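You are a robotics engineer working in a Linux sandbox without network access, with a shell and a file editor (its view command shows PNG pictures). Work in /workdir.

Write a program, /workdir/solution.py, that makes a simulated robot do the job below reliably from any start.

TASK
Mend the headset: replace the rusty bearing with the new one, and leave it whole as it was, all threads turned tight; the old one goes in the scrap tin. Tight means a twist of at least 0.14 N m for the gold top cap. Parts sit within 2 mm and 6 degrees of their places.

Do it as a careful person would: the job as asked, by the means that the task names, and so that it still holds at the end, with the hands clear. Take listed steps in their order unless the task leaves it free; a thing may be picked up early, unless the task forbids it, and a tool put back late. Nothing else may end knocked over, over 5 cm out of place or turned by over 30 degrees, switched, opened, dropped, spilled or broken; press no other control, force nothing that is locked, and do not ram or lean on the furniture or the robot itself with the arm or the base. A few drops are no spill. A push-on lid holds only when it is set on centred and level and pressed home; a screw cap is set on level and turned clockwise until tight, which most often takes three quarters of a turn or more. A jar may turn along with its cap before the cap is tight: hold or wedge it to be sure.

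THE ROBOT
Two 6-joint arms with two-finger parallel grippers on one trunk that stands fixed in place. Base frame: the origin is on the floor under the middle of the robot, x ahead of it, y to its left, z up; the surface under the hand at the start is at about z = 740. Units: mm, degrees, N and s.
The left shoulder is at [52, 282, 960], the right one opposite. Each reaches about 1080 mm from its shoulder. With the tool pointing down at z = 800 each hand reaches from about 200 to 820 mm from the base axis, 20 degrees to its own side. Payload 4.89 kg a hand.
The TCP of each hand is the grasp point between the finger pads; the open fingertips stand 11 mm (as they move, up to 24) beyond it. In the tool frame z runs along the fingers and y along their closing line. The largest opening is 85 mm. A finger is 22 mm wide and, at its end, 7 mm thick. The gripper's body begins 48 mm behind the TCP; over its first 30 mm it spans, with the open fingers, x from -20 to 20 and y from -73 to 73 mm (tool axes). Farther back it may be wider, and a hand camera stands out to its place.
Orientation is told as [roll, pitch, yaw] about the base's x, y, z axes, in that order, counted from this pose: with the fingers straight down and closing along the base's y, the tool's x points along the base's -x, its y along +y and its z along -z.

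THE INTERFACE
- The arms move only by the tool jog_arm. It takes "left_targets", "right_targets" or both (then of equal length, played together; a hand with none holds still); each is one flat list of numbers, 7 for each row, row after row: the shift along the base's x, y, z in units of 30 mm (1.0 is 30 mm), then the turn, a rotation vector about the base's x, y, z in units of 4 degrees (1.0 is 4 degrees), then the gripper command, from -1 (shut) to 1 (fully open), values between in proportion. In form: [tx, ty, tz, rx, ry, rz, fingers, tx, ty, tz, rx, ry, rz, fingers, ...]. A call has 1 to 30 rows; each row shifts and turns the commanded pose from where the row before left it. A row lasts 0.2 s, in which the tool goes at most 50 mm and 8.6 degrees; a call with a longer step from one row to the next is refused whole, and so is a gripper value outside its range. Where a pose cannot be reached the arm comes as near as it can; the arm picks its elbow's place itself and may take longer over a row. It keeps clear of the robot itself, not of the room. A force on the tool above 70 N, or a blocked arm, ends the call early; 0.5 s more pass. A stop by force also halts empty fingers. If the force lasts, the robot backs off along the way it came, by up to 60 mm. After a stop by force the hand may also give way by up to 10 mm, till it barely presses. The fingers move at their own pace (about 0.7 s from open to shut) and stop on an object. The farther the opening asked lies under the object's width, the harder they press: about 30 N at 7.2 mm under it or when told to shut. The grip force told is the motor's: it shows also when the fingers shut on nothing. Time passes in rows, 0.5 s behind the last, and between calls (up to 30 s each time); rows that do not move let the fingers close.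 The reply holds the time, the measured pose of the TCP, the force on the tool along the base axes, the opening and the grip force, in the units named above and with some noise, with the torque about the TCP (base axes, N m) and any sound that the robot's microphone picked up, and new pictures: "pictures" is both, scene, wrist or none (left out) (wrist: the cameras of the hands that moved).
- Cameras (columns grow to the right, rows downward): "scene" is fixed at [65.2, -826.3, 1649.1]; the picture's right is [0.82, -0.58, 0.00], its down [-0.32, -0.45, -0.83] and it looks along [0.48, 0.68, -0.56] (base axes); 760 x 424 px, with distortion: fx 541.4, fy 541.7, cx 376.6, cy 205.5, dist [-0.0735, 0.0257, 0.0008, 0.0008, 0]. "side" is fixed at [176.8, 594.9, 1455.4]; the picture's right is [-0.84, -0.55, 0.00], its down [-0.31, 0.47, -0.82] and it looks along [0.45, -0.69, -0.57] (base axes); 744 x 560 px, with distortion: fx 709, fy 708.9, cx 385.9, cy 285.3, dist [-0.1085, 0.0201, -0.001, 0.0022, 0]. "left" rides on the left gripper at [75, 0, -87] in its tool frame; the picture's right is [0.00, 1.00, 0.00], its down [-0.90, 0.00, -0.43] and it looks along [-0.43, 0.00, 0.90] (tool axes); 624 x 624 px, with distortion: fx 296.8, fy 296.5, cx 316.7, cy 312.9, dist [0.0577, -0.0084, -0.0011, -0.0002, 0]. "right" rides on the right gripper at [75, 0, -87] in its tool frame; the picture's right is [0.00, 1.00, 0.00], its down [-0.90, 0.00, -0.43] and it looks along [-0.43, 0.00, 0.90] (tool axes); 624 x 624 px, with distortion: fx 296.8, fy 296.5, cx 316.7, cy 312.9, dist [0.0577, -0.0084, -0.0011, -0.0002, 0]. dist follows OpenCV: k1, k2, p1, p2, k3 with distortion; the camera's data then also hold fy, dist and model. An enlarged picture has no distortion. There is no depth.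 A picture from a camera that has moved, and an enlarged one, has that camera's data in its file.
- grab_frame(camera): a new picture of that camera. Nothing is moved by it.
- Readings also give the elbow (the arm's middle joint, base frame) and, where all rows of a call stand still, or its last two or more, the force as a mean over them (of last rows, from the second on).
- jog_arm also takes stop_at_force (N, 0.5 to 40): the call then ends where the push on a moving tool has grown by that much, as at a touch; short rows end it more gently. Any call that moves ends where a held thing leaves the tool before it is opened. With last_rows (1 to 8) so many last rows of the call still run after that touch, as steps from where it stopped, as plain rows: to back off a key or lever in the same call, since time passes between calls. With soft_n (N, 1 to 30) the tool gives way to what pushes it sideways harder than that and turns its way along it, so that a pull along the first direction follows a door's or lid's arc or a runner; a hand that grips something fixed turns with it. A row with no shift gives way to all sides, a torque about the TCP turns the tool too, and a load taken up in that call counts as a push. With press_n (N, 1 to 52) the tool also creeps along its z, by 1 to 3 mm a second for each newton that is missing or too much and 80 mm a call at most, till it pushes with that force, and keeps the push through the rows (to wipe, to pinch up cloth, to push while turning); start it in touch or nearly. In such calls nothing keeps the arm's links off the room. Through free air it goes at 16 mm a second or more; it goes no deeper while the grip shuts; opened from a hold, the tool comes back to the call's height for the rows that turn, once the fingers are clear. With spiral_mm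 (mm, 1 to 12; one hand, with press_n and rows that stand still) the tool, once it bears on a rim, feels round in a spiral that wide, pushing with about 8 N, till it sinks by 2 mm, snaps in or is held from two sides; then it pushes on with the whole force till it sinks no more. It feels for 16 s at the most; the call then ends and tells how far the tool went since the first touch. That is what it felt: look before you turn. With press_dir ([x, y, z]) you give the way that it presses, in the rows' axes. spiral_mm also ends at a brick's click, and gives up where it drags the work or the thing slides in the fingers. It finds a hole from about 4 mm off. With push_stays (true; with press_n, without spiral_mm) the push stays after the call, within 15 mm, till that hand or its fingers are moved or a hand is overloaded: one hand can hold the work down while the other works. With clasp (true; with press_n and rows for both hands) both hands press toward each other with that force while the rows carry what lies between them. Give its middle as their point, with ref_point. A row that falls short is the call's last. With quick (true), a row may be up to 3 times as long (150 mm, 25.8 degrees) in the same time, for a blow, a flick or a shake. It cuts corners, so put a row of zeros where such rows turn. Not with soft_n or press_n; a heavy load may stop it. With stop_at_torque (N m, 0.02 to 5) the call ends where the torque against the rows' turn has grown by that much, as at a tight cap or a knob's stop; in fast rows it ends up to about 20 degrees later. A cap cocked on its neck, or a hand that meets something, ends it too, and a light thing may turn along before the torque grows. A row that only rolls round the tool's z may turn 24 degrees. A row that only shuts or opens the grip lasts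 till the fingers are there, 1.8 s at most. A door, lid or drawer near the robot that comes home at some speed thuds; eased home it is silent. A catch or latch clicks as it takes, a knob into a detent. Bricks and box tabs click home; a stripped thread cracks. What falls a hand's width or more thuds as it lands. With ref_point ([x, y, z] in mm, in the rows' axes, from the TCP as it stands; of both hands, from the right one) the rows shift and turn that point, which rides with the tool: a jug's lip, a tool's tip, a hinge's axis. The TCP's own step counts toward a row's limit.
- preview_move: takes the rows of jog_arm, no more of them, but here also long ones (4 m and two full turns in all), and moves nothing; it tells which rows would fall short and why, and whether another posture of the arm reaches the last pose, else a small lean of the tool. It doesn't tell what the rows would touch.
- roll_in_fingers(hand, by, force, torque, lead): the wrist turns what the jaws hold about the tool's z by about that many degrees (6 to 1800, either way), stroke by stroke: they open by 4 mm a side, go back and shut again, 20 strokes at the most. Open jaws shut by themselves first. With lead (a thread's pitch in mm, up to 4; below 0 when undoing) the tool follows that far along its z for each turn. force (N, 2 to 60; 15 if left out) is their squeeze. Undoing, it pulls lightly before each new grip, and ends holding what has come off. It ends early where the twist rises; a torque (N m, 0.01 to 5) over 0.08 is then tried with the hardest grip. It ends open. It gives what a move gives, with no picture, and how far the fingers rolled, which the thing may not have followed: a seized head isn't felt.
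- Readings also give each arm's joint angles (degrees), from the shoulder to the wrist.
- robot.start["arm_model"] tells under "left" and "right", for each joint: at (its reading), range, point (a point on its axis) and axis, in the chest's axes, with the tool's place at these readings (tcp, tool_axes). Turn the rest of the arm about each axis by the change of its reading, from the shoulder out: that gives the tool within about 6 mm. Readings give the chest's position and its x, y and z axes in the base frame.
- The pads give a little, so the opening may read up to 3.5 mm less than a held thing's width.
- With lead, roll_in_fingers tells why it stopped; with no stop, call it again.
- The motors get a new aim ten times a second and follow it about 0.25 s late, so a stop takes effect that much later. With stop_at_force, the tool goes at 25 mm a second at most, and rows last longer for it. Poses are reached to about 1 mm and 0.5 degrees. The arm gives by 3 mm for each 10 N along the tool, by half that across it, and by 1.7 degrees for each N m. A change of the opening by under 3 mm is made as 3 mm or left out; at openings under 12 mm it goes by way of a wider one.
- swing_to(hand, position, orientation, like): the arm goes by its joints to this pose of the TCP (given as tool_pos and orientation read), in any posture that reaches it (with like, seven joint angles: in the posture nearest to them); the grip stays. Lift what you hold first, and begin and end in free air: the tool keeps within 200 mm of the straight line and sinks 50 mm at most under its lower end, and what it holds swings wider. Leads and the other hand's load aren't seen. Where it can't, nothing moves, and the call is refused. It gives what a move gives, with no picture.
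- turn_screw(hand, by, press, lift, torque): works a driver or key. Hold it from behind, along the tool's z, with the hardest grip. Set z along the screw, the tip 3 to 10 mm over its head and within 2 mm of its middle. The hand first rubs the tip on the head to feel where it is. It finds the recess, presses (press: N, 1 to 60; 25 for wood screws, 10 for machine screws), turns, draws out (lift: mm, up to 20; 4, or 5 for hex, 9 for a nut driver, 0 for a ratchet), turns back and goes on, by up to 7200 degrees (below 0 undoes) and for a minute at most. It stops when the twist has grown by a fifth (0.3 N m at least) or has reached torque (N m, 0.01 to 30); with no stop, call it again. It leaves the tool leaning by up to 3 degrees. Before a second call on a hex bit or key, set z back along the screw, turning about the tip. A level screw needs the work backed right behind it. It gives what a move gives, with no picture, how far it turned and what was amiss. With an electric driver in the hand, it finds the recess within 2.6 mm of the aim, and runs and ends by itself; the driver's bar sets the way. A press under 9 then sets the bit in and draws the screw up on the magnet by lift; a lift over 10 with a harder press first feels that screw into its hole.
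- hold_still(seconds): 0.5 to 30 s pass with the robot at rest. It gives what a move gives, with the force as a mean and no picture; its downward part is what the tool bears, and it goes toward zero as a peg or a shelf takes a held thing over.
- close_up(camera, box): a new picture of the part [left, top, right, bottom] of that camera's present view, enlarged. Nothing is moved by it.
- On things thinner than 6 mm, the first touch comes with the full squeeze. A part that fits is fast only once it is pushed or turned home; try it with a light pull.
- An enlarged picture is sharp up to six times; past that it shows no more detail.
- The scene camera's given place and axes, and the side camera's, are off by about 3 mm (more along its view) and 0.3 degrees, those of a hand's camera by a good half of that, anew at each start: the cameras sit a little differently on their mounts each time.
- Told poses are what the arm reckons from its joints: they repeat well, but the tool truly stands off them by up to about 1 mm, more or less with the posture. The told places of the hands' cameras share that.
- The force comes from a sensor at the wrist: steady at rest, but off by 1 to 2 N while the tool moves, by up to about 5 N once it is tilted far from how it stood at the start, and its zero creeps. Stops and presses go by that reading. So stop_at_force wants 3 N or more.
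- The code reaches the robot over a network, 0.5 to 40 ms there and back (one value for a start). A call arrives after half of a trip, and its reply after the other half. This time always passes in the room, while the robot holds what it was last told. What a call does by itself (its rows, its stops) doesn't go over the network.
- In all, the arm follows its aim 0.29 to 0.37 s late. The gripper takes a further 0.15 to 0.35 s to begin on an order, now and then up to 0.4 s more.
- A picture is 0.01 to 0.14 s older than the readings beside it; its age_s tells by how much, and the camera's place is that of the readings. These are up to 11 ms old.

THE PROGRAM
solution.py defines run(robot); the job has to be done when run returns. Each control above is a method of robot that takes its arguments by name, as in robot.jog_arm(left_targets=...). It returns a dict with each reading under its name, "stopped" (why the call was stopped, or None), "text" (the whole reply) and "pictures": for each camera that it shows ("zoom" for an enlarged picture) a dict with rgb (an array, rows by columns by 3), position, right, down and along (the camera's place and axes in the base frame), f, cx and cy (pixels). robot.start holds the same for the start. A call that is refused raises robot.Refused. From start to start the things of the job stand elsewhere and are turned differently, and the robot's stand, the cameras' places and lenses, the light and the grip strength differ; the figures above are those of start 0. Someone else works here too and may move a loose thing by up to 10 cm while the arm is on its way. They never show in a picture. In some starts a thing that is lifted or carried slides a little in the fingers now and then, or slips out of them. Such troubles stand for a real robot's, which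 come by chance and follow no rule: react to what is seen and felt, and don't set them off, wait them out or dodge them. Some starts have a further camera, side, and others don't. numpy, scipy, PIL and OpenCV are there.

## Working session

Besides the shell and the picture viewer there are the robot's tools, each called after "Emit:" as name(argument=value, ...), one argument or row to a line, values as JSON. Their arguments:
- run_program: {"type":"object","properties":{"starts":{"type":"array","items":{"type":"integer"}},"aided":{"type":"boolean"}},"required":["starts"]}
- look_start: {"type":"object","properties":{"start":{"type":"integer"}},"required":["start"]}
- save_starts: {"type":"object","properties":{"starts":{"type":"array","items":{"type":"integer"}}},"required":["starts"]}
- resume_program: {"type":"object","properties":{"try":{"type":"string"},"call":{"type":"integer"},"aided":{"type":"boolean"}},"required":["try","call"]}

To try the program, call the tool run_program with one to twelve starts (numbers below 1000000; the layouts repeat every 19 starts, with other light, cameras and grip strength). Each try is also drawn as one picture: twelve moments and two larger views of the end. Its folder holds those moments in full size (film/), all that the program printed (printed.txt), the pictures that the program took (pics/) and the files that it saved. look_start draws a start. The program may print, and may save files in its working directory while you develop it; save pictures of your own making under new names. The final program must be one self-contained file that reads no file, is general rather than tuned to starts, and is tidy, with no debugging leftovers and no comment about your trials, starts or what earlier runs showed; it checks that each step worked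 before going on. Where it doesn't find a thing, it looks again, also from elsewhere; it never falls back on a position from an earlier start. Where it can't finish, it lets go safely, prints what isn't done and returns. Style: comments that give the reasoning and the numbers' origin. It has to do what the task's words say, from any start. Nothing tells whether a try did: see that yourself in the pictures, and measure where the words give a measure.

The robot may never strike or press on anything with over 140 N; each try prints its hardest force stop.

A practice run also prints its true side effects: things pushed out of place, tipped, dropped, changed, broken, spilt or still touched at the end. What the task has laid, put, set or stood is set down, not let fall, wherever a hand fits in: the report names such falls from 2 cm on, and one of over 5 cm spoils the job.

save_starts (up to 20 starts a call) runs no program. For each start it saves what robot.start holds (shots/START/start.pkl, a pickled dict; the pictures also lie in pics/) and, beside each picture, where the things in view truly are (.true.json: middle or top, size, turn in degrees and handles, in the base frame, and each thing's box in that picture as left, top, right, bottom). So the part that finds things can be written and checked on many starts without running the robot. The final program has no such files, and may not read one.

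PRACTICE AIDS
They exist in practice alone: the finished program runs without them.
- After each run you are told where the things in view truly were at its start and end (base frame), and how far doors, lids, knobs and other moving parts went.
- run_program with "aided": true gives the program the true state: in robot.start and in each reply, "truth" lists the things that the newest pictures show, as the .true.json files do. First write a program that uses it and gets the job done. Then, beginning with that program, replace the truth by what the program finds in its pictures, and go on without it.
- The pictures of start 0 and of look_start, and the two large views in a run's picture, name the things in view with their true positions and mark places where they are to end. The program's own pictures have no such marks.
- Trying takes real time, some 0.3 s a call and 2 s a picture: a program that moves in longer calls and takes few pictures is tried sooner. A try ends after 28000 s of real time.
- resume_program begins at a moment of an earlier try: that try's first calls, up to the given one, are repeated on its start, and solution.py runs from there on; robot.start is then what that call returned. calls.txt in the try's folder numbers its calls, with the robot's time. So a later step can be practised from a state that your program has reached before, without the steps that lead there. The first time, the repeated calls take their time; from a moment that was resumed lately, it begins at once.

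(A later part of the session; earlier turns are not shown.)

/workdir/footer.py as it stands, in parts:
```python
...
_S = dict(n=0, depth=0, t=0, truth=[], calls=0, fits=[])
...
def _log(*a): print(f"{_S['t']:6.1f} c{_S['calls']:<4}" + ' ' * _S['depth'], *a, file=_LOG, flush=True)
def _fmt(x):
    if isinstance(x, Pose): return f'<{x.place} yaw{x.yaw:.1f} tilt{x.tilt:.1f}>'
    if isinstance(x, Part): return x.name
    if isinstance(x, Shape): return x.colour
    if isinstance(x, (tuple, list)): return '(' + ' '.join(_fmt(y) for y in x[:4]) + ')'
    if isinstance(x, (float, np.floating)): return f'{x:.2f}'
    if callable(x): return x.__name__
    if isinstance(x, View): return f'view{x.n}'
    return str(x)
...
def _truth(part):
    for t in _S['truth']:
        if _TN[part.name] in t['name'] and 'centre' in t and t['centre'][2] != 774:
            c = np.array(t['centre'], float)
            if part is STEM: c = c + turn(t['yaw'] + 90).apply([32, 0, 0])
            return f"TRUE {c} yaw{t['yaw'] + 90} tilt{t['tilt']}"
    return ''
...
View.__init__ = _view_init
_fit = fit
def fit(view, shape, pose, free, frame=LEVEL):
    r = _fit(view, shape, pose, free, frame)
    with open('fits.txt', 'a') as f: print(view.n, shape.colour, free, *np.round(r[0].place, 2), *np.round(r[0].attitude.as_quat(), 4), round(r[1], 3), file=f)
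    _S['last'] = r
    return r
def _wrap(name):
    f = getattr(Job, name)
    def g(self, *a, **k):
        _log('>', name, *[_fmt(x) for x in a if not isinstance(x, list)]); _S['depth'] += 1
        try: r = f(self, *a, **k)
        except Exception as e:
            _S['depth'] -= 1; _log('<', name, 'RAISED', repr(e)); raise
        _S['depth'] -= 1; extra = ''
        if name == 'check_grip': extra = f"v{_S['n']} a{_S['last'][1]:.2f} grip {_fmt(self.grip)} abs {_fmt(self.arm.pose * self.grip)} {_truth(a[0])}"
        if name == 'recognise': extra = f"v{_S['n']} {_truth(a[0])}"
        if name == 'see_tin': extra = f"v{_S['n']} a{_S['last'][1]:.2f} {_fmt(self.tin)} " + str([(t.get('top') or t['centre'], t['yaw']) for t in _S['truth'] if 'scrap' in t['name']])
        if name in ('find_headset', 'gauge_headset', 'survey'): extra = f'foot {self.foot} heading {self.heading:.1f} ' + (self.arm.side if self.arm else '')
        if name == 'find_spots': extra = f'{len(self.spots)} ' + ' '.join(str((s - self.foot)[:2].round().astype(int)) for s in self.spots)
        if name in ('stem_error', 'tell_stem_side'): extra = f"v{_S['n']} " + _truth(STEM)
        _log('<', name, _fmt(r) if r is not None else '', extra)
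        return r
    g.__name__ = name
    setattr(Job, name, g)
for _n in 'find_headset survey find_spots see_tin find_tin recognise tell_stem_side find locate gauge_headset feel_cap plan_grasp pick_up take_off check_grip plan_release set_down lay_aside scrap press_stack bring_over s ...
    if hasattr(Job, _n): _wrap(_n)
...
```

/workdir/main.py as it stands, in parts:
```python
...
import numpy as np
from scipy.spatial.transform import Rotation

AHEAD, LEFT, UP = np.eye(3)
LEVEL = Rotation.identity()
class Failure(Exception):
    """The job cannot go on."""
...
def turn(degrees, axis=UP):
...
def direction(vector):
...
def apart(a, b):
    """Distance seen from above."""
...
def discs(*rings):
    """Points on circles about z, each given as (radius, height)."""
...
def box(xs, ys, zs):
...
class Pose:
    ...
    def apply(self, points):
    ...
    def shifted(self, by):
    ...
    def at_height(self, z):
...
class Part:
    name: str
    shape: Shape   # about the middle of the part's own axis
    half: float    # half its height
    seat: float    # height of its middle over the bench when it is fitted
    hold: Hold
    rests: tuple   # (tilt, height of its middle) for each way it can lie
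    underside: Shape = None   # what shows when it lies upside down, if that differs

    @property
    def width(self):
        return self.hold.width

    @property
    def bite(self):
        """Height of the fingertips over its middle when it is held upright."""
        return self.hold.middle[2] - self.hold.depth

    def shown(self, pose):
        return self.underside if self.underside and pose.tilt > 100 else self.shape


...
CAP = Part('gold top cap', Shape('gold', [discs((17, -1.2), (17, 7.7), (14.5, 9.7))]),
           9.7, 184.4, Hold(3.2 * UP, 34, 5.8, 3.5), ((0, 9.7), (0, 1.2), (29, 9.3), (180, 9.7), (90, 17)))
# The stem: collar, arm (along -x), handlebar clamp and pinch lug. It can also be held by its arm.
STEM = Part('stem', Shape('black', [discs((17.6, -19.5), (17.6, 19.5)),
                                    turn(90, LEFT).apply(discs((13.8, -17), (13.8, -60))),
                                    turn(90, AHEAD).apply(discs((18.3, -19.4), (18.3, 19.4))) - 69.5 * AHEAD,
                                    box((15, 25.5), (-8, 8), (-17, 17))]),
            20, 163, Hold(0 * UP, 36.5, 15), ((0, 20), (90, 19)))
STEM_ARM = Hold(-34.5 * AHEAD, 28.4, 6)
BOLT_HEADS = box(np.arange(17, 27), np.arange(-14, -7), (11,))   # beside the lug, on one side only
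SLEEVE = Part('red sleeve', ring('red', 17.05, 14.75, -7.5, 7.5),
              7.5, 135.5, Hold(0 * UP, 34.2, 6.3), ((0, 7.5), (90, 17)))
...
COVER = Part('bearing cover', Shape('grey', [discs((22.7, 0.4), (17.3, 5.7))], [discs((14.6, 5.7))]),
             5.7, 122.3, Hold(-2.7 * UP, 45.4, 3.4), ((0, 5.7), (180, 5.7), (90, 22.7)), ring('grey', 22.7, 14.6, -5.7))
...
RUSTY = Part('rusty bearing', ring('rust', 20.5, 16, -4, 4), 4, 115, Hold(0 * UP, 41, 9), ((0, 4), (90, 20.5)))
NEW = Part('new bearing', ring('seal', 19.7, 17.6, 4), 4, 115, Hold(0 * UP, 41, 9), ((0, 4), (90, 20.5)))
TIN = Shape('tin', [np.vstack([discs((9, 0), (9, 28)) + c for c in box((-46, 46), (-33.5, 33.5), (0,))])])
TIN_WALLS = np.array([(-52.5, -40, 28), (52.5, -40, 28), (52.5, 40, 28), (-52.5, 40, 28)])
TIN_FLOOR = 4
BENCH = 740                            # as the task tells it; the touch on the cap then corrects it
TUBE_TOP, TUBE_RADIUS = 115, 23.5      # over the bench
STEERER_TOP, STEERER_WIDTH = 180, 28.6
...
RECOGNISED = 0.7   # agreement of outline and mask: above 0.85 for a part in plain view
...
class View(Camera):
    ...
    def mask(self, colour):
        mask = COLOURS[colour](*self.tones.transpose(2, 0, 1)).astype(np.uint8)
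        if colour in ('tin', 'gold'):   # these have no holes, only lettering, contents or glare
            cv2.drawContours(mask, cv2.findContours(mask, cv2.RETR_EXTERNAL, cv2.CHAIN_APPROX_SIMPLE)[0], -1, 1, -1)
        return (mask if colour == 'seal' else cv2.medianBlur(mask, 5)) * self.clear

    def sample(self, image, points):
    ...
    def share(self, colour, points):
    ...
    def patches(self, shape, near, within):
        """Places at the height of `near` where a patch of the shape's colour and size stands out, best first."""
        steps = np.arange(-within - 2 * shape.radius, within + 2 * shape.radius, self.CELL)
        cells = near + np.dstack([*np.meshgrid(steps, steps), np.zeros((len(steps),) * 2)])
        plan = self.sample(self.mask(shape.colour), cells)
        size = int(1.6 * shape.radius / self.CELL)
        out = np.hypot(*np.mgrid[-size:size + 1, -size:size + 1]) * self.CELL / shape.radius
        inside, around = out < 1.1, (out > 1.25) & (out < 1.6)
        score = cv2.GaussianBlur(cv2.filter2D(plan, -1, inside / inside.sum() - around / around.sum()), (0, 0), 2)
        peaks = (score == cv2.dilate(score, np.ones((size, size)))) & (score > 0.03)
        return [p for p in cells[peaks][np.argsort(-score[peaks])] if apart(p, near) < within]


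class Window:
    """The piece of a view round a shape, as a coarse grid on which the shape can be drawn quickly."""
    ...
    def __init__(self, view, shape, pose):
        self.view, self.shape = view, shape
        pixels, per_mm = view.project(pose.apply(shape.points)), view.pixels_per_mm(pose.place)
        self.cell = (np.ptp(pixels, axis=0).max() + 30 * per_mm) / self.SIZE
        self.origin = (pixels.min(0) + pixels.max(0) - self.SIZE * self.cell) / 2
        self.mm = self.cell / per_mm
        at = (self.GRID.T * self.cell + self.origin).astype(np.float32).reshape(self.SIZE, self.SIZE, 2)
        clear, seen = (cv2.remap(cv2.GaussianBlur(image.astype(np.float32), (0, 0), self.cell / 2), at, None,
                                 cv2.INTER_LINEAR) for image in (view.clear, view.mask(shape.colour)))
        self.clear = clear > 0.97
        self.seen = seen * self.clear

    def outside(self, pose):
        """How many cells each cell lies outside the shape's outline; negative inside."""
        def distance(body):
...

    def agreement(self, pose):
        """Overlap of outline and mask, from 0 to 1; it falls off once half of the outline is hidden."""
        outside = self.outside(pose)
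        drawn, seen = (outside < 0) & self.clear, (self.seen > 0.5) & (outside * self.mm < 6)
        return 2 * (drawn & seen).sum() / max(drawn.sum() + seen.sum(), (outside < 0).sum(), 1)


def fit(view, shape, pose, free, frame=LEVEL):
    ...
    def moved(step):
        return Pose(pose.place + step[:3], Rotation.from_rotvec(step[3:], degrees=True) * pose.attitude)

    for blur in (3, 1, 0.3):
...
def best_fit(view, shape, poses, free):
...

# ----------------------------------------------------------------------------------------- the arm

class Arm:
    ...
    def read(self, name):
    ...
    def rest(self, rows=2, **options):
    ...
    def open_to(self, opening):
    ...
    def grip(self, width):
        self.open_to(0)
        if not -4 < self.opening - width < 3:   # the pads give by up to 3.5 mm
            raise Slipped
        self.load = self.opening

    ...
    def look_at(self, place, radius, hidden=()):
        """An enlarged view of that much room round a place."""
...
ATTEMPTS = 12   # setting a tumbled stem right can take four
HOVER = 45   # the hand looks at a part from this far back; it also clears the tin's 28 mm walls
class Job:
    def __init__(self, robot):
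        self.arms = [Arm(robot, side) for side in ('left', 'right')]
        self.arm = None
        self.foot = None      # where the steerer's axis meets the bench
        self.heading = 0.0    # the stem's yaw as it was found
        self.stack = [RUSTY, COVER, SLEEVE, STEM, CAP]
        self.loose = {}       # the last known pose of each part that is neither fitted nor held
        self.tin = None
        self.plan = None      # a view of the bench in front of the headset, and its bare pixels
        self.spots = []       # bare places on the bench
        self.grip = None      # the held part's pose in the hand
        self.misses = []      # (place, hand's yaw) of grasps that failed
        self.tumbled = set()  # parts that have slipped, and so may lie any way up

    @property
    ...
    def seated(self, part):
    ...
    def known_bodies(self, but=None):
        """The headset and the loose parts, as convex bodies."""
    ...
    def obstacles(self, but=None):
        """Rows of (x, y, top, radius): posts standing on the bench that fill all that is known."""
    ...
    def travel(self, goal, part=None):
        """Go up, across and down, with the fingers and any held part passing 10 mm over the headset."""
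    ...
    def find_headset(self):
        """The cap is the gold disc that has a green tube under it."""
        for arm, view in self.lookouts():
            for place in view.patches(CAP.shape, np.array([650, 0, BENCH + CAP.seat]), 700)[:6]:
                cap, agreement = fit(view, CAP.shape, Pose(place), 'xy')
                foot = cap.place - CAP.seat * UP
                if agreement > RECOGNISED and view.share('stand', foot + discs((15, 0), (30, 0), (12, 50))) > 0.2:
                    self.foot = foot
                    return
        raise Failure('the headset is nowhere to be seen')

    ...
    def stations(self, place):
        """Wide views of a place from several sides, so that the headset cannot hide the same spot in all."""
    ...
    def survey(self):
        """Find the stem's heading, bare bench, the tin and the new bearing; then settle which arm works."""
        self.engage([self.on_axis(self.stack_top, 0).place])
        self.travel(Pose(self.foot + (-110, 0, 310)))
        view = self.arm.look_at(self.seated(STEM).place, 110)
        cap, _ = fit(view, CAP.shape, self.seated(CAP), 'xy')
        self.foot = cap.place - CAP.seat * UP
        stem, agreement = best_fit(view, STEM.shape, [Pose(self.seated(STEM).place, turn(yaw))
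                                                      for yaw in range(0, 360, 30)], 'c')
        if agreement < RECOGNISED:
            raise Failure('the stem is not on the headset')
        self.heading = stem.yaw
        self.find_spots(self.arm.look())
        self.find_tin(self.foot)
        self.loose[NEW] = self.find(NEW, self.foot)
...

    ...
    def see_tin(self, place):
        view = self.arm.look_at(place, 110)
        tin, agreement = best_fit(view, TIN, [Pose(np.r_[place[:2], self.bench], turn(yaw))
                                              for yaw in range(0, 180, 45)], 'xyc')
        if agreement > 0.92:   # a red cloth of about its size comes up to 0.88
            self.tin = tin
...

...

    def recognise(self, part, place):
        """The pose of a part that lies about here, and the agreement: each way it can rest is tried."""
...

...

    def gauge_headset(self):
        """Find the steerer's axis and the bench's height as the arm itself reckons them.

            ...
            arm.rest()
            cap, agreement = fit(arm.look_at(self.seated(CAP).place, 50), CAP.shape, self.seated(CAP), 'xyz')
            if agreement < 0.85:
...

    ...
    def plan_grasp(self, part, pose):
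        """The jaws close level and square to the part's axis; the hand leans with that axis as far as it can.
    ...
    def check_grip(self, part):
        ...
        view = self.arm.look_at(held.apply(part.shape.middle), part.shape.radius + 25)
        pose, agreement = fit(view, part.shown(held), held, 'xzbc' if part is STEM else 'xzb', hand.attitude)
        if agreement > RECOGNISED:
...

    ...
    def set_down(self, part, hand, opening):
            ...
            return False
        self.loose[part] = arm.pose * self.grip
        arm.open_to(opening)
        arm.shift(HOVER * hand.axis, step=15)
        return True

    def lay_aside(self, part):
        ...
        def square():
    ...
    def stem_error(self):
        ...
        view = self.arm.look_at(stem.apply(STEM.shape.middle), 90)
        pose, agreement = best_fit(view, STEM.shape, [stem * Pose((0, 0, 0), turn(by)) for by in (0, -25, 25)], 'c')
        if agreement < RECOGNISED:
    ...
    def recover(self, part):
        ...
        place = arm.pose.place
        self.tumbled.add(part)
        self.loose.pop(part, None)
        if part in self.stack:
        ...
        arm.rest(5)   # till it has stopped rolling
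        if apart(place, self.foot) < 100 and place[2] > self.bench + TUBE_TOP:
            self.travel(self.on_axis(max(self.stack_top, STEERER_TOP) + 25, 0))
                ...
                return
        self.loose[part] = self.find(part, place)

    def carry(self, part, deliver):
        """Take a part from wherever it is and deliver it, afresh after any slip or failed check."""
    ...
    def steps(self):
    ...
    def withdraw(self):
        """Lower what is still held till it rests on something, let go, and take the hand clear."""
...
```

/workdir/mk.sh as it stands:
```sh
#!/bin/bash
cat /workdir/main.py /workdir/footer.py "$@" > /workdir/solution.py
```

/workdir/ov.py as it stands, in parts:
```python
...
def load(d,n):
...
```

View /workdir/v/a.png

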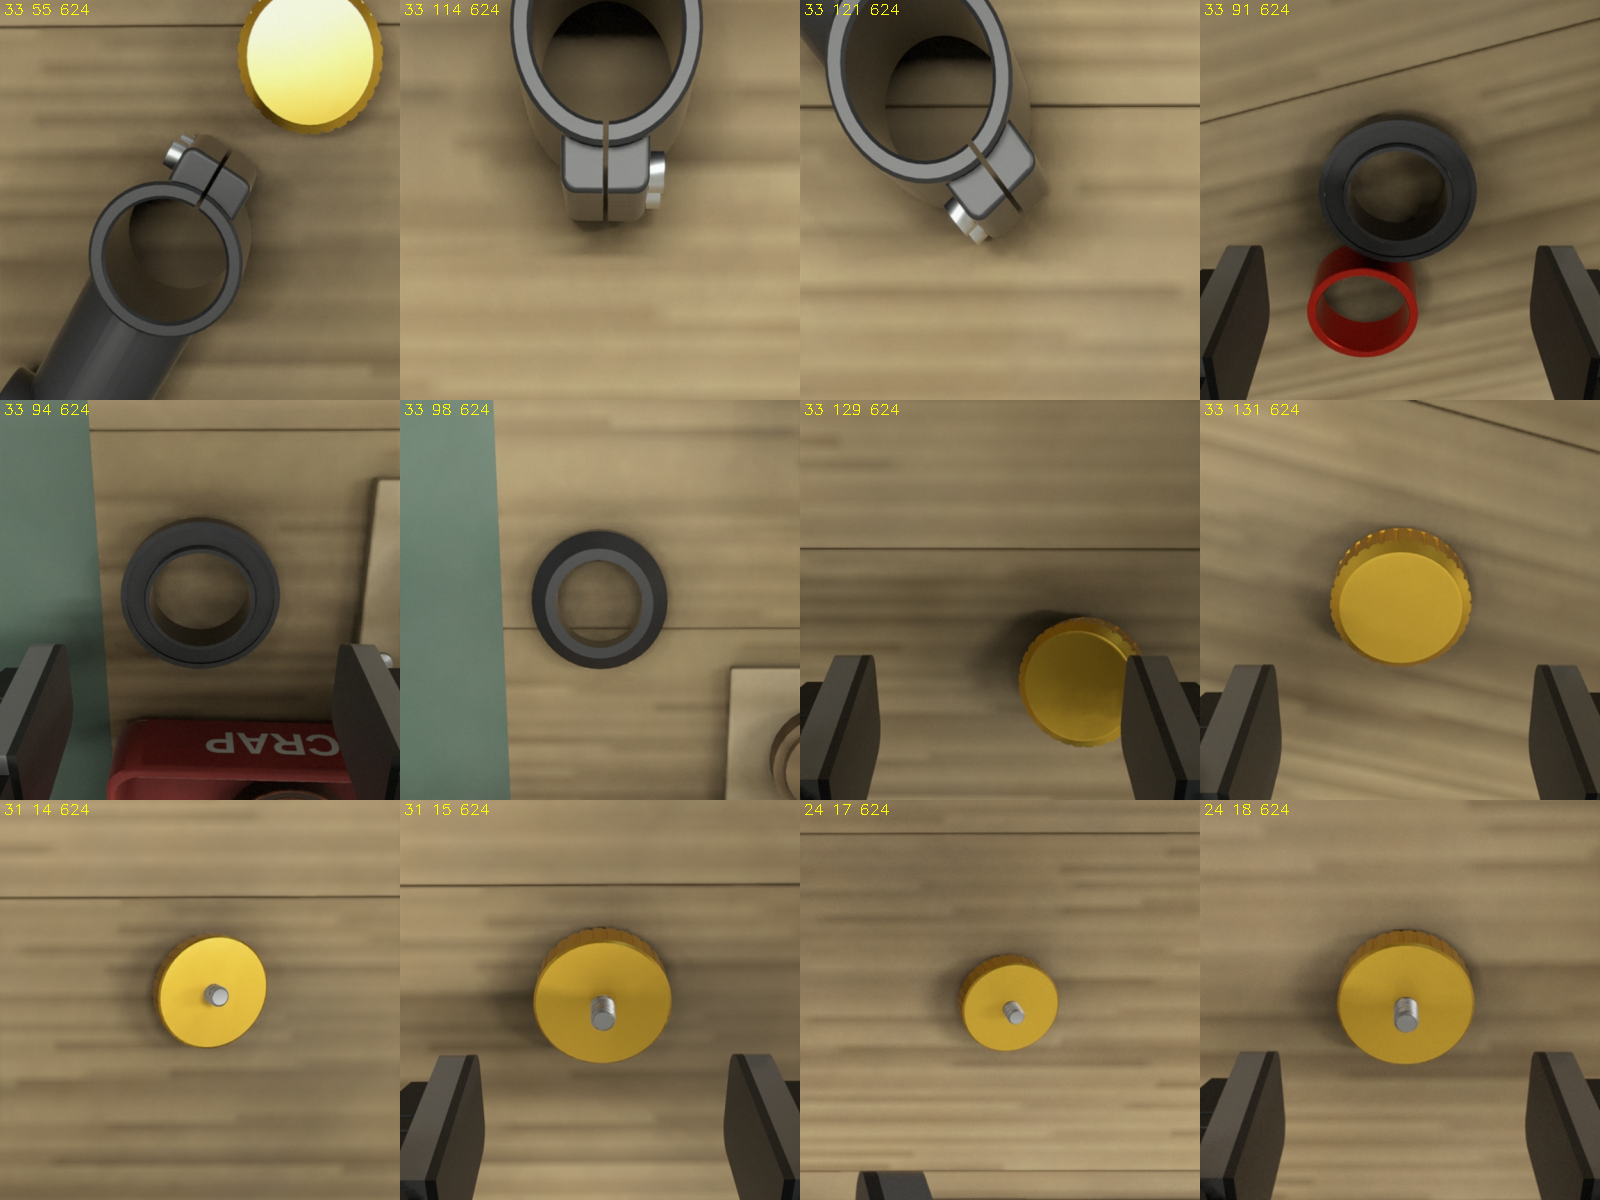

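```bash
cd /workdir && python3 - <<'EOF'
s = open('main.py').read()
def rep(a, b, n=1):
    global s
    assert s.count(a) == n, (s.count(a), a)
    s = s.replace(a, b)
def between(a, b, new):
    global s
    i, j = s.index(a), s.index(b)
    assert i < j
    s = s[:i] + new + s[j:]
rep("from scipy.spatial.transform import Rotation\n", "from scipy.ndimage import binary_erosion, binary_fill_holes\nfrom scipy.spatial.transform import Rotation\n")
rep("""    underside: Shape = None   # what shows when it lies upside down, if that differs
""", """    underside: Shape = None   # what shows when it lies upside down, if that differs
    steel: np.ndarray = None  # points on bare steel that tell which way up it lies
""")
rep("((0, 9.7), (0, 1.2), (29, 9.3), (180, 9.7), (90, 17)))", "((0, 9.7), (0, 1.2), (29, 9.3), (180, 9.7), (90, 17)),\n           steel=discs((1, -9.7)))")
rep("""((0, 20), (90, 19)))
""", """((0, 20), (180, 20), (90, 19)),
            steel=box(np.arange(18, 25), (-10, -11, -12), (-11, 11)))   # bolt heads, on one side of the lug only
""")
rep("BOLT_HEADS = box(np.arange(17, 27), np.arange(-14, -7), (11,))   # beside the lug, on one side only\n", "")
rep("""        if colour in ('tin', 'gold'):   # these have no holes, only lettering, contents or glare
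            cv2.drawContours(mask, cv2.findContours(mask, cv2.RETR_EXTERNAL, cv2.CHAIN_APPROX_SIMPLE)[0], -1, 1, -1)
        return (mask if colour == 'seal' else cv2.medianBlur(mask, 5)) * self.clear
""", """        return (mask if colour in ('seal', 'steel') else cv2.medianBlur(mask, 5)) * self.clear
""")
rep("""        return [p for p in cells[peaks][np.argsort(-score[peaks])] if apart(p, near) < within]
""", """        places = [np.average(cells, (0, 1), 1e-9 + plan * (np.linalg.norm(cells - peak, axis=2) < 1.3 * shape.radius))
                  for peak in cells[peaks][np.argsort(-score[peaks])]]
        return [place for place in places if apart(place, near) < within]
""")
rep("""        self.seen = seen * self.clear
""", """        self.seen = seen * self.clear
        if not shape.bore:   # holes in the mask are glare, lettering, contents or the stem's bores
            self.seen[binary_erosion(binary_fill_holes(self.seen > 0.25), iterations=2)] = 1
""")
between("    def agreement(self, pose):", "# ----------------------------------------------------------------------------------------- the arm", '''    def overlap(self, pose):
        """Twice the cells that outline and mask share, and the cells of both. A half hidden outline counts against."""
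        outside = self.outside(pose)
        drawn, seen = (outside < 0) & self.clear, (self.seen > 0.5) & (outside * self.mm < 6)
        return 2 * (drawn & seen).sum(), max(drawn.sum() + seen.sum(), (outside < 0).sum(), 1)


def fit(views, shape, pose, free, frame=LEVEL):
    """Move a shape onto its masks by damped least squares, from blurred to sharp.

    `free` names the ways it may move: along (x, y, z) and about (a, b, c) the axes of `frame`.
    Returns the pose and how well outlines and masks agree, from 0 to 1.
    """
    windows = [Window(view, shape, pose) for view in views]
    # Two degrees move a part's rim about as far as a millimetre does.
    ways = np.kron(np.diag([1, 2]), frame.as_matrix().T)[['xyzabc'.index(way) for way in free]]

    def moved(step):
        turned = Rotation.from_rotvec(step[3:], degrees=True) * pose.attitude
        return Pose(pose.apply(shape.middle) + step[:3] - turned.apply(shape.middle), turned)

    def misfit(at):
        return np.concatenate([window.misfit(at, blur) for window in windows])

    for blur in (3, 1, 0.3):
        for _ in range(10):
            error = misfit(pose)
            slopes = np.array([misfit(moved(0.2 * way)) - error for way in ways]) / 0.2
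            normal = slopes @ slopes.T
            step = -np.linalg.solve(normal + (1e-3 * blur * normal.trace() + 1e-6) * np.eye(len(ways)), slopes @ error)
            pose = moved(step / max(1, np.abs(step).max() / 5) @ ways)
            if np.abs(step).max() < 0.1 * blur:
                break
    return pose, np.divide(*np.sum([window.overlap(pose) for window in windows], axis=0))


def best(fits):
    return max(fits, key=lambda found: found[1])


def recognise(part, views, place, bench):
    """The pose of a part that lies about here, and the agreement: each way it can rest is tried."""
    def settle(start, height):
        shape = part.shown(start)
        pose, agreement = fit(views, shape, start, 'xyzc')
        lift = pose.place[2] - bench - height
        if not 3 < lift < PEGS:   # on the bench, whose height is known better than the camera can tell
            pose, agreement = fit(views, shape, pose.at_height(bench + height + PEGS * (lift > 3)), 'xyc')
        if len(views) > 1:
            propped, better = fit(views, shape, pose, 'xyzabc')
            if better - 0.03 > agreement and -3 < propped.place[2] - bench - height < PEGS:
                pose, agreement = propped, better - 0.03
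        steel = [] if part.steel is None else [point for point in pose.apply(part.steel) if point[2] > pose.place[2] + 4]
        if steel:
            agreement += np.clip(np.mean([view.share('steel', np.array(steel)) for view in views]) - 0.1, -0.1, 0.1) / 4
        return pose, agreement

    fits = []
    for tilt, height in part.rests:
        attitudes = [turn(yaw) * turn(tilt, AHEAD) for yaw in range(0, 360, 15)]
        shape = part.shown(Pose(place, attitudes[0]))
        starts = [Pose(place - attitude.apply(shape.middle), attitude) for attitude in attitudes]
        window = Window(views[0], shape, starts[0])
        first = np.argmin([np.square(window.misfit(start, 3)).sum() for start in starts])
        # A blurred outline tells its direction but hardly one end from the other.
        fits += [settle(starts[first - back], height) for back in ((0, 12) if tilt % 180 or part is STEM else (0,))]
    return best(fits)


''')
rep("""TIN_FLOOR = 4
""", """TIN_FLOOR = 4
PEGS = 35                              # the top of the peg boards' pegs, on which a fallen part may lie
""")
rep("fit(view, CAP.shape, Pose(place), 'xy')", "fit([view], CAP.shape, Pose(place), 'xy')")
rep("fit(view, CAP.shape, self.seated(CAP), 'xy')", "fit([view], CAP.shape, self.seated(CAP), 'xy')")
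rep("""best_fit(view, STEM.shape, [Pose(self.seated(STEM).place, turn(yaw))
                                                      for yaw in range(0, 360, 30)], 'c')""",
    """best(fit([view], STEM.shape, Pose(self.seated(STEM).place, turn(yaw)), 'c')
                               for yaw in range(0, 360, 30))""")
rep("""best_fit(view, TIN, [Pose(np.r_[place[:2], self.bench], turn(yaw))
                                              for yaw in range(0, 180, 45)], 'xyc')""",
    """best(fit([view], TIN, Pose(np.r_[place[:2], self.bench], turn(yaw)), 'xyc')
                              for yaw in range(0, 180, 45))""")
rep("fit(arm.look_at(self.seated(CAP).place, 50), CAP", "fit([arm.look_at(self.seated(CAP).place, 50)], CAP")
rep("fit(view, part.shown(held), held,", "fit([view], part.shown(held), held,")
rep("best_fit(view, STEM.shape, [stem * Pose((0, 0, 0), turn(by)) for by in (0, -25, 25)], 'c')",
    "best(fit([view], STEM.shape, stem * Pose((0, 0, 0), turn(by)), 'c') for by in (0, -25, 25))")
# keep the turn about the part's own origin
rep("""        turned = Rotation.from_rotvec(step[3:], degrees=True) * pose.attitude
        return Pose(pose.apply(shape.middle) + step[:3] - turned.apply(shape.middle), turned)
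""", """        return Pose(pose.place + step[:3], Rotation.from_rotvec(step[3:], degrees=True) * pose.attitude)
""")
between("    def recognise(self, part, place):", "    def gauge_headset(self):", '''    def glance(self, part, place):
        return self.arm.look_at(place, part.shape.radius + 25, self.known_bodies(but=part))

    def examine(self, part, place):
        """Recognise a part in two views from above, which gives its height. Neither looks past the headset."""
        views, camera = [], self.arm.mount.place
        for side in (-70, 70):
            eye = place + turn(direction(place - self.foot) + side).apply(60 * AHEAD)
            self.travel(Pose(eye - camera).at_height(self.bench + 235))
            views.append(self.glance(part, place))
        return recognise(part, views, place, self.bench)

    def find(self, part, near):
        """Search the bench for a part. Like parts of other jobs stand farther off, so near comes first."""
        for within, needed in ((220, 0.8), (450, 0.85), (220, RECOGNISED)):
            for view in self.stations(near):
                places = view.patches(part.shape, np.r_[near[:2], self.bench + 2 * part.half], within)[:4]
                hints = [recognise(part, [self.glance(part, place)], place, self.bench) for place in places]
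                for hint, agreement in sorted(hints, key=lambda found: -found[1]):
                    if agreement > needed - 0.15:
                        pose, agreement = self.examine(part, hint.apply(part.shape.middle))
                        if agreement > needed:
                            self.unsure.discard(part)
                            return pose
        raise Failure(f'the {part.name} is nowhere to be seen')

    def locate(self, part):
        """Hover over a loose part and return its pose; if it no longer lies as it did, search for it."""
        pose = self.loose.pop(part)
        for searches in range(ATTEMPTS):
            if searches or part in self.unsure:
                pose = self.find(part, pose.place)
                searches += 1
            hand, opening, _ = self.plan_grasp(part, pose)
            self.arm.open_to(opening)
            self.travel(hand.shifted(HOVER * hand.axis))
            views, shape = [self.glance(part, pose.apply(part.shape.middle))], part.shown(pose)
            seen, agreement = fit(views, shape, pose, 'xyc')
            toppled = not searches and fit(views, shape, seen, 'xyzabc')[1] > agreement + 0.03
            if agreement > RECOGNISED - 0.1 * (searches > 0) and apart(seen.place, pose.place) < 8 and not toppled:
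                return seen
        raise Failure(f'the {part.name} does not stay where it was seen')

''')
rep("        self.tumbled = set()  # parts that have slipped, and so may lie any way up\n",
    "        self.unsure = set()   # loose parts that have fallen or toppled since they were seen\n")
rep("""        self.loose[part] = arm.pose * self.grip
""", """        self.loose[part] = arm.pose * self.grip
        if self.loose[part].tilt > 10:
            self.unsure.add(part)
""")
rep("        self.tumbled.add(part)\n", "")
rep("if apart(place, self.foot) < 100 and place[2] > self.bench + TUBE_TOP:", "if place[2] > self.bench + TUBE_TOP:")
rep("        self.loose[part] = self.find(part, place)\n", "        self.loose[part] = Pose(place)\n        self.unsure.add(part)\n")
rep("""        self.open_to(0)
        if not -4""", """        self.load, self.fingers = None, -1
        if self.rest(1):   # a jolt has halted the fingers
            self.rest(3)
        if not -4""")
open('main.py', 'w').write(s)

f = open('footer.py').read()
i, j = f.index("_fit = fit"), f.index("def _wrap(name)")
f = f[:i] + '''_fit = fit
def fit(views, shape, pose, free, frame=LEVEL):
    r = _fit(views, shape, pose, free, frame)
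    with open('fits.txt', 'a') as f:
        for view in views: print(view.n, shape.colour, free, *np.round(r[0].place, 2), *np.round(r[0].attitude.as_quat(), 4), round(r[1], 3), file=f)
    _S['last'] = r
    return r
_rec = recognise
def recognise(part, views, place, bench):
    r = _rec(part, views, place, bench)
    _log('= recognise', part.name, _fmt(r), *[f'v{v.n}' for v in views], _truth(part))
    with open('rec.txt', 'a') as f: print(repr((part.name, [v.n for v in views], place.tolist(), float(bench), _truth(part))), file=f)
    return r
''' + f[j:]
f = f.replace("if name == 'recognise': extra = f\"v{_S['n']} {_truth(a[0])}\"", "if name == 'locate': extra = f\"v{_S['n']} a{_S['last'][1]:.2f} {_truth(a[0])}\"")
f = f.replace(" recognise tell_stem_side ", " ")
f = f.replace("if part is STEM: c = c + turn(t['yaw'] + 90).apply([32, 0, 0])", "if part is STEM: return f\"TRUE mid {c} yaw{t['yaw'] + 90} tilt{t['tilt']}\"")
f = f.replace("    if isinstance(x, Part): return x.name\n", "    if isinstance(x, Part): return x.name\n    if isinstance(x, Hold): return f'w{x.width}'\n")
open('footer.py', 'w').write(f)
EOF
grep -n "np.average" main.py; python3 - <<'EOF'
from ov import *
import time
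for d,ns,pl in (('runs/020_start22',(19,22),(555,310)),('runs/020_start24',(23,),(681,-50)),('runs/020_start31',(19,),(482,92)),('runs/020_start33',(17,20),(434,26)),('runs/020_start33',(24,38),(434,26))):
    vs=[load(d,n) for n in ns]; t=time.time()
    po,a=recognise(STEM,vs,np.array([*pl,780.]),740)
    print(d,ns,po.apply(STEM.shape.middle).round(1),round(direction(po.matrix[:,0])),round(po.tilt),round(a,3),round(time.time()-t,1),[ (t['centre'],t['yaw'],t['tilt']) for t in vs[0].truth if 'black stem' in t['name']])
EOF
```

```text
302:        places = [np.average(cells, (0, 1), 1e-9 + plan * (np.linalg.norm(cells - peak, axis=2) < 1.3 * shape.radius))
runs/020_start22 (19, 22) [557.1 310.8 769.7] -152 90 0.913 4.3 [([555.0, 310.0, 769.0], -61.0, 15)]
runs/020_start24 (23,) [677.8 -50.8 759. ] -175 90 0.926 1.5 [([681.0, -50.0, 765.0], -175.0, 90)]
runs/020_start31 (19,) [484.6  94.2 759. ] -120 90 0.953 0.6 [([482.0, 92.0, 762.0], -180.0, 84)]
runs/020_start33 (17, 20) [436.4  28.6 760. ] 146 180 0.925 3.0 [([434.0, 26.0, 760.0], -123.0, 180)]
runs/020_start33 (24, 38) [434.8  27.  764.8] 147 180 0.955 2.5 [([434.0, 26.0, 760.0], -123.0, 180)]
```

```bash
cd /workdir && cat > toss.py <<'EOF'

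# ---- toss test
import random as _rnd
def _run(robot):
    job = Job(robot)
    for name, step in job.steps()[:7]: step()
    job.carry(RUSTY, job.lay_aside)
    rng = _rnd.Random(int(job.foot.sum() * 1000)); arm = job.arm
    def toss(part):
        posts = job.obstacles()
        spots = [s for s in job.spots if s[0] > 370 and s[0] < job.foot[0] - 110]
        spot = max(spots, key=lambda s: min(100, np.hypot(*(posts[:, :2] - s[:2]).T).min()) + rng.uniform(0, 25))
        att = turn(rng.uniform(-60, 60)) * turn(rng.uniform(-45, 45), AHEAD) * turn(rng.uniform(-30, 55), LEFT)
        job.travel(Pose(spot + rng.uniform(75, 115) * UP, att), part)
        arm.open_to(arm.load + 12); arm.rest(3)
        _log('!!!! TOSSED', part.name)
        job.loose[part] = Pose(arm.pose.place); job.unsure.add(part)
        return True
    def right(part):
        ok = job.grip.tilt < 6 and abs(job.grip.place[0]) < (2 if part is CAP else 4)
        _log('!!!! HELD', part.name, ok, _truth(part))
        job.lay_aside(part)
        return ok
    dead = set()
    for part in ORDER:
        if part in dead: continue
        try:
            job.carry(part, toss); job.carry(part, right)
        except Failure as e:
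            _log('!!!! FAILED', e); print('FAILED', e); dead.add(part)
            if arm.load: job.withdraw()
    job.withdraw()
ORDER = [STEM, COVER, CAP, SLEEVE, RUSTY, NEW, STEM, STEM]
EOF
./mk.sh toss.py
```

```text
(no output)
```

Emit:
run_program(
  starts=[27,35,43,36],
  aided=true,
)

```text
start 27: the program ran to its end; ended at 1195 s after 830 calls; force stops 0; side effects: none; picture: runs/021_start27/film.png
truly, at the start (base frame, mm): green head tube middle [755.0, 275.0, 815.0], turned -90.0 degrees; new bearing middle [738.0, 163.0, 762.0], turned -90.0 degrees; black bearing cover middle [755.0, 275.0, 862.0], turned -90.0 degrees; red steerer sleeve middle [755.0, 275.0, 875.0], turned -90.0 degrees; short black stem middle [723.0, 275.0, 903.0], turned -90.0 degrees; gold top cap middle [755.0, 275.0, 924.0], turned -90.0 degrees; rusty bearing middle [755.0, 275.0, 855.0], turned -90.0 degrees; scrap tin top [825.0, 94.0, 744.0], turned -95.0 degrees; black cog spacer middle [725.0, 560.0, 761.0], turned -90.0 degrees; black cog spacer middle [725.0, 630.0, 761.0], turned -90.0 degrees
truly, at the end (base frame, mm): green head tube middle [755.0, 275.0, 815.0], turned -90.0 degrees; new bearing middle [706.0, 92.0, 750.0], turned -53.0 degrees; black bearing cover middle [556.0, 390.0, 746.0], turned -34.0 degrees; red steerer sleeve middle [594.0, 134.0, 747.0], turned 140.0 degrees; short black stem middle [616.0, 166.0, 759.0], turned -40.0 degrees; gold top cap middle [676.0, 83.0, 750.0], turned -122.0 degrees; rusty bearing middle [648.0, 381.0, 744.0], turned -99.0 degrees; scrap tin top [825.0, 94.0, 744.0], turned -95.0 degrees; scrap tin middle [825.0, 94.0, 754.0], turned -95.0 degrees; black cog spacer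 middle [725.0, 560.0, 761.0], turned -90.0 degrees
FAILED the gold top cap is nowhere to be seen
FAILED the red sleeve is nowhere to be seen
FAILED the hand cannot get at the stem
t 1194.9 calls 830 views 311 cpu 272

start 35: the program ran to its end; ended at 2143 s after 1403 calls; force stops 0; side effects: none; picture: runs/021_start35/film.png
truly, at the start (base frame, mm): green head tube middle [805.0, 25.0, 815.0], turned -90.0 degrees; new bearing middle [788.0, -87.0, 762.0], turned -90.0 degrees; black bearing cover middle [805.0, 25.0, 862.0], turned -90.0 degrees; red steerer sleeve middle [805.0, 25.0, 875.0], turned -90.0 degrees; short black stem middle [773.0, 25.0, 903.0], turned -90.0 degrees; gold top cap middle [805.0, 25.0, 924.0], turned -90.0 degrees; rusty bearing middle [805.0, 25.0, 855.0], turned -90.0 degrees; scrap tin top [665.0, 13.0, 744.0], turned 120.0 degrees
truly, at the end (base frame, mm): green head tube middle [805.0, 25.0, 815.0], turned -90.0 degrees; new bearing middle [710.0, 188.0, 744.0], turned -74.0 degrees; black bearing cover middle [838.0, -203.0, 746.0], turned -81.0 degrees; red steerer sleeve middle [552.0, 85.0, 747.0], turned -132.0 degrees; short black stem middle [651.0, -148.0, 760.0], turned 127.0 degrees; gold top cap middle [583.0, -36.0, 750.0], turned -22.0 degrees; rusty bearing middle [605.0, 138.0, 744.0], turned -86.0 degrees; scrap tin top [665.0, 13.0, 744.0], turned 120.0 degrees; scrap tin middle [665.0, 13.0, 754.0], turned 120.0 degrees; black cog spacer middle [775.0, 310.0, 761.0], turned -90.0 degrees
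FAILED the stem does not look as it should
FAILED the bearing cover did not get there in 12 attempts
FAILED the red sleeve did not get there in 12 attempts
t 2142.8 calls 1403 views 477 cpu 353

start 43: the program ran to its end; ended at 536 s after 272 calls; force stops 0; side effects: hs cover is still touched; picture: runs/021_start43/film.png
truly, at the start (base frame, mm): green head tube middle [705.0, 25.0, 815.0], turned -90.0 degrees; new bearing middle [688.0, -87.0, 762.0], turned -90.0 degrees; black bearing cover middle [705.0, 25.0, 862.0], turned -90.0 degrees; red steerer sleeve middle [705.0, 25.0, 875.0], turned -90.0 degrees; short black stem middle [673.0, 25.0, 903.0], turned -90.0 degrees; gold top cap middle [705.0, 25.0, 924.0], turned -90.0 degrees; scrap tin top [631.0, -183.0, 744.0], turned -1.0 degrees
truly, at the end (base frame, mm): green head tube middle [705.0, 25.0, 815.0], turned -90.0 degrees; new bearing middle [688.0, -87.0, 762.0], turned -90.0 degrees; black bearing cover middle [507.0, 151.0, 791.0], turned -92.0 degrees; red steerer sleeve middle [506.0, -89.0, 747.0], turned -90.0 degrees; short black stem middle [478.0, 96.0, 759.0], turned 159.0 degrees; gold top cap middle [600.0, 132.0, 750.0], turned -24.0 degrees; rusty bearing middle [589.0, 226.0, 744.0], turned -105.0 degrees; scrap tin top [631.0, -183.0, 744.0], turned -1.0 degrees; black cog spacer middle [675.0, 310.0, 761.0], turned -90.0 degrees; black cog spacer middle [675.0, 380.0, 761.0], turned -90.0 degrees; black cog spacer middle [745.0, 310.0, 761.0], turned -90.0 degrees; gold base shim middle [745.0, 380.0, 761.0], turned -90.0 degrees; black cog spacer middle [675.0, 450.0, 761.0], turned -90.0 degrees; black cog spacer middle [815.0, 310.0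, 761.0], turned -90.0 degrees; scrap tin middle [631.0, -183.0, 754.0], turned -1.0 degrees; black cog spacer middle [745.0, 450.0, 761.0], turned -90.0 degrees
FAILED there is no room to lay the stem down
Traceback (most recent call last):
  File "solution.py", line 1297, in run
    try: _run(_Robot(robot))
         ~~~~^^^^^^^^^^^^^^^
  File "solution.py", line 1328, in _run
    job.carry(part, toss); job.carry(part, right)
    ~~~~~~~~~^^^^^^^^^^^^
  File "solution.py", line 1279, in g
    try: r = f(self, *a, **k)
             ~^^^^^^^^^^^^^^^
  File "solution.py", line 1168, in carry
    if deliver(part):
       ~~~~~~~^^^^^^
  File "solution.py", line 1312, in toss
    spot = max(spots, key=lambda s: min(100, np.hypot(*(posts[:, :2] - s[:2]).T).min()) + rng.uniform(0, 25))
ValueError: max() iterable argument is empty

t 535.4 calls 272 views 45 cpu 29

start 36: the program ran to its end; ended at 1171 s after 783 calls; force stops 1, the hardest at 70 N; side effects: none; picture: runs/021_start36/film.png
truly, at the start (base frame, mm): green head tube middle [755.0, 375.0, 815.0], turned -90.0 degrees; new bearing middle [738.0, 263.0, 762.0], turned -90.0 degrees; black bearing cover middle [755.0, 375.0, 862.0], turned -90.0 degrees; red steerer sleeve middle [755.0, 375.0, 875.0], turned -90.0 degrees; short black stem middle [723.0, 375.0, 903.0], turned -90.0 degrees; gold top cap middle [755.0, 375.0, 924.0], turned -90.0 degrees; scrap tin top [820.0, 199.0, 744.0], turned -87.0 degrees
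truly, at the end (base frame, mm): crown race middle [755.0, 375.0, 771.0], turned -90.0 degrees; new bearing middle [755.0, 375.0, 774.0], turned -90.0 degrees; green head tube middle [755.0, 375.0, 815.0], turned -90.0 degrees; new bearing middle [609.0, 335.0, 744.0], turned -112.0 degrees; black bearing cover middle [555.0, 258.0, 746.0], turned -58.0 degrees; red steerer sleeve middle [658.0, 601.0, 747.0], turned -70.0 degrees; short black stem middle [593.0, 449.0, 760.0], turned -90.0 degrees; gold top cap middle [614.0, 568.0, 750.0], turned 48.0 degrees; rusty bearing middle [535.0, 308.0, 744.0], turned -75.0 degrees; scrap tin top [820.0, 199.0, 744.0], turned -87.0 degrees; scrap tin middle [820.0, 199.0, 754.0], turned -87.0 degrees; black cog spacer middle [725.0, 660.0, 761.0], turned -90.0 degrees
FAILED the gold top cap is nowhere to be seen
FAILED the red sleeve did not get there in 12 attempts
FAILED the arm met something on its way
t 1170.9 calls 783 views 263 cpu 200
```

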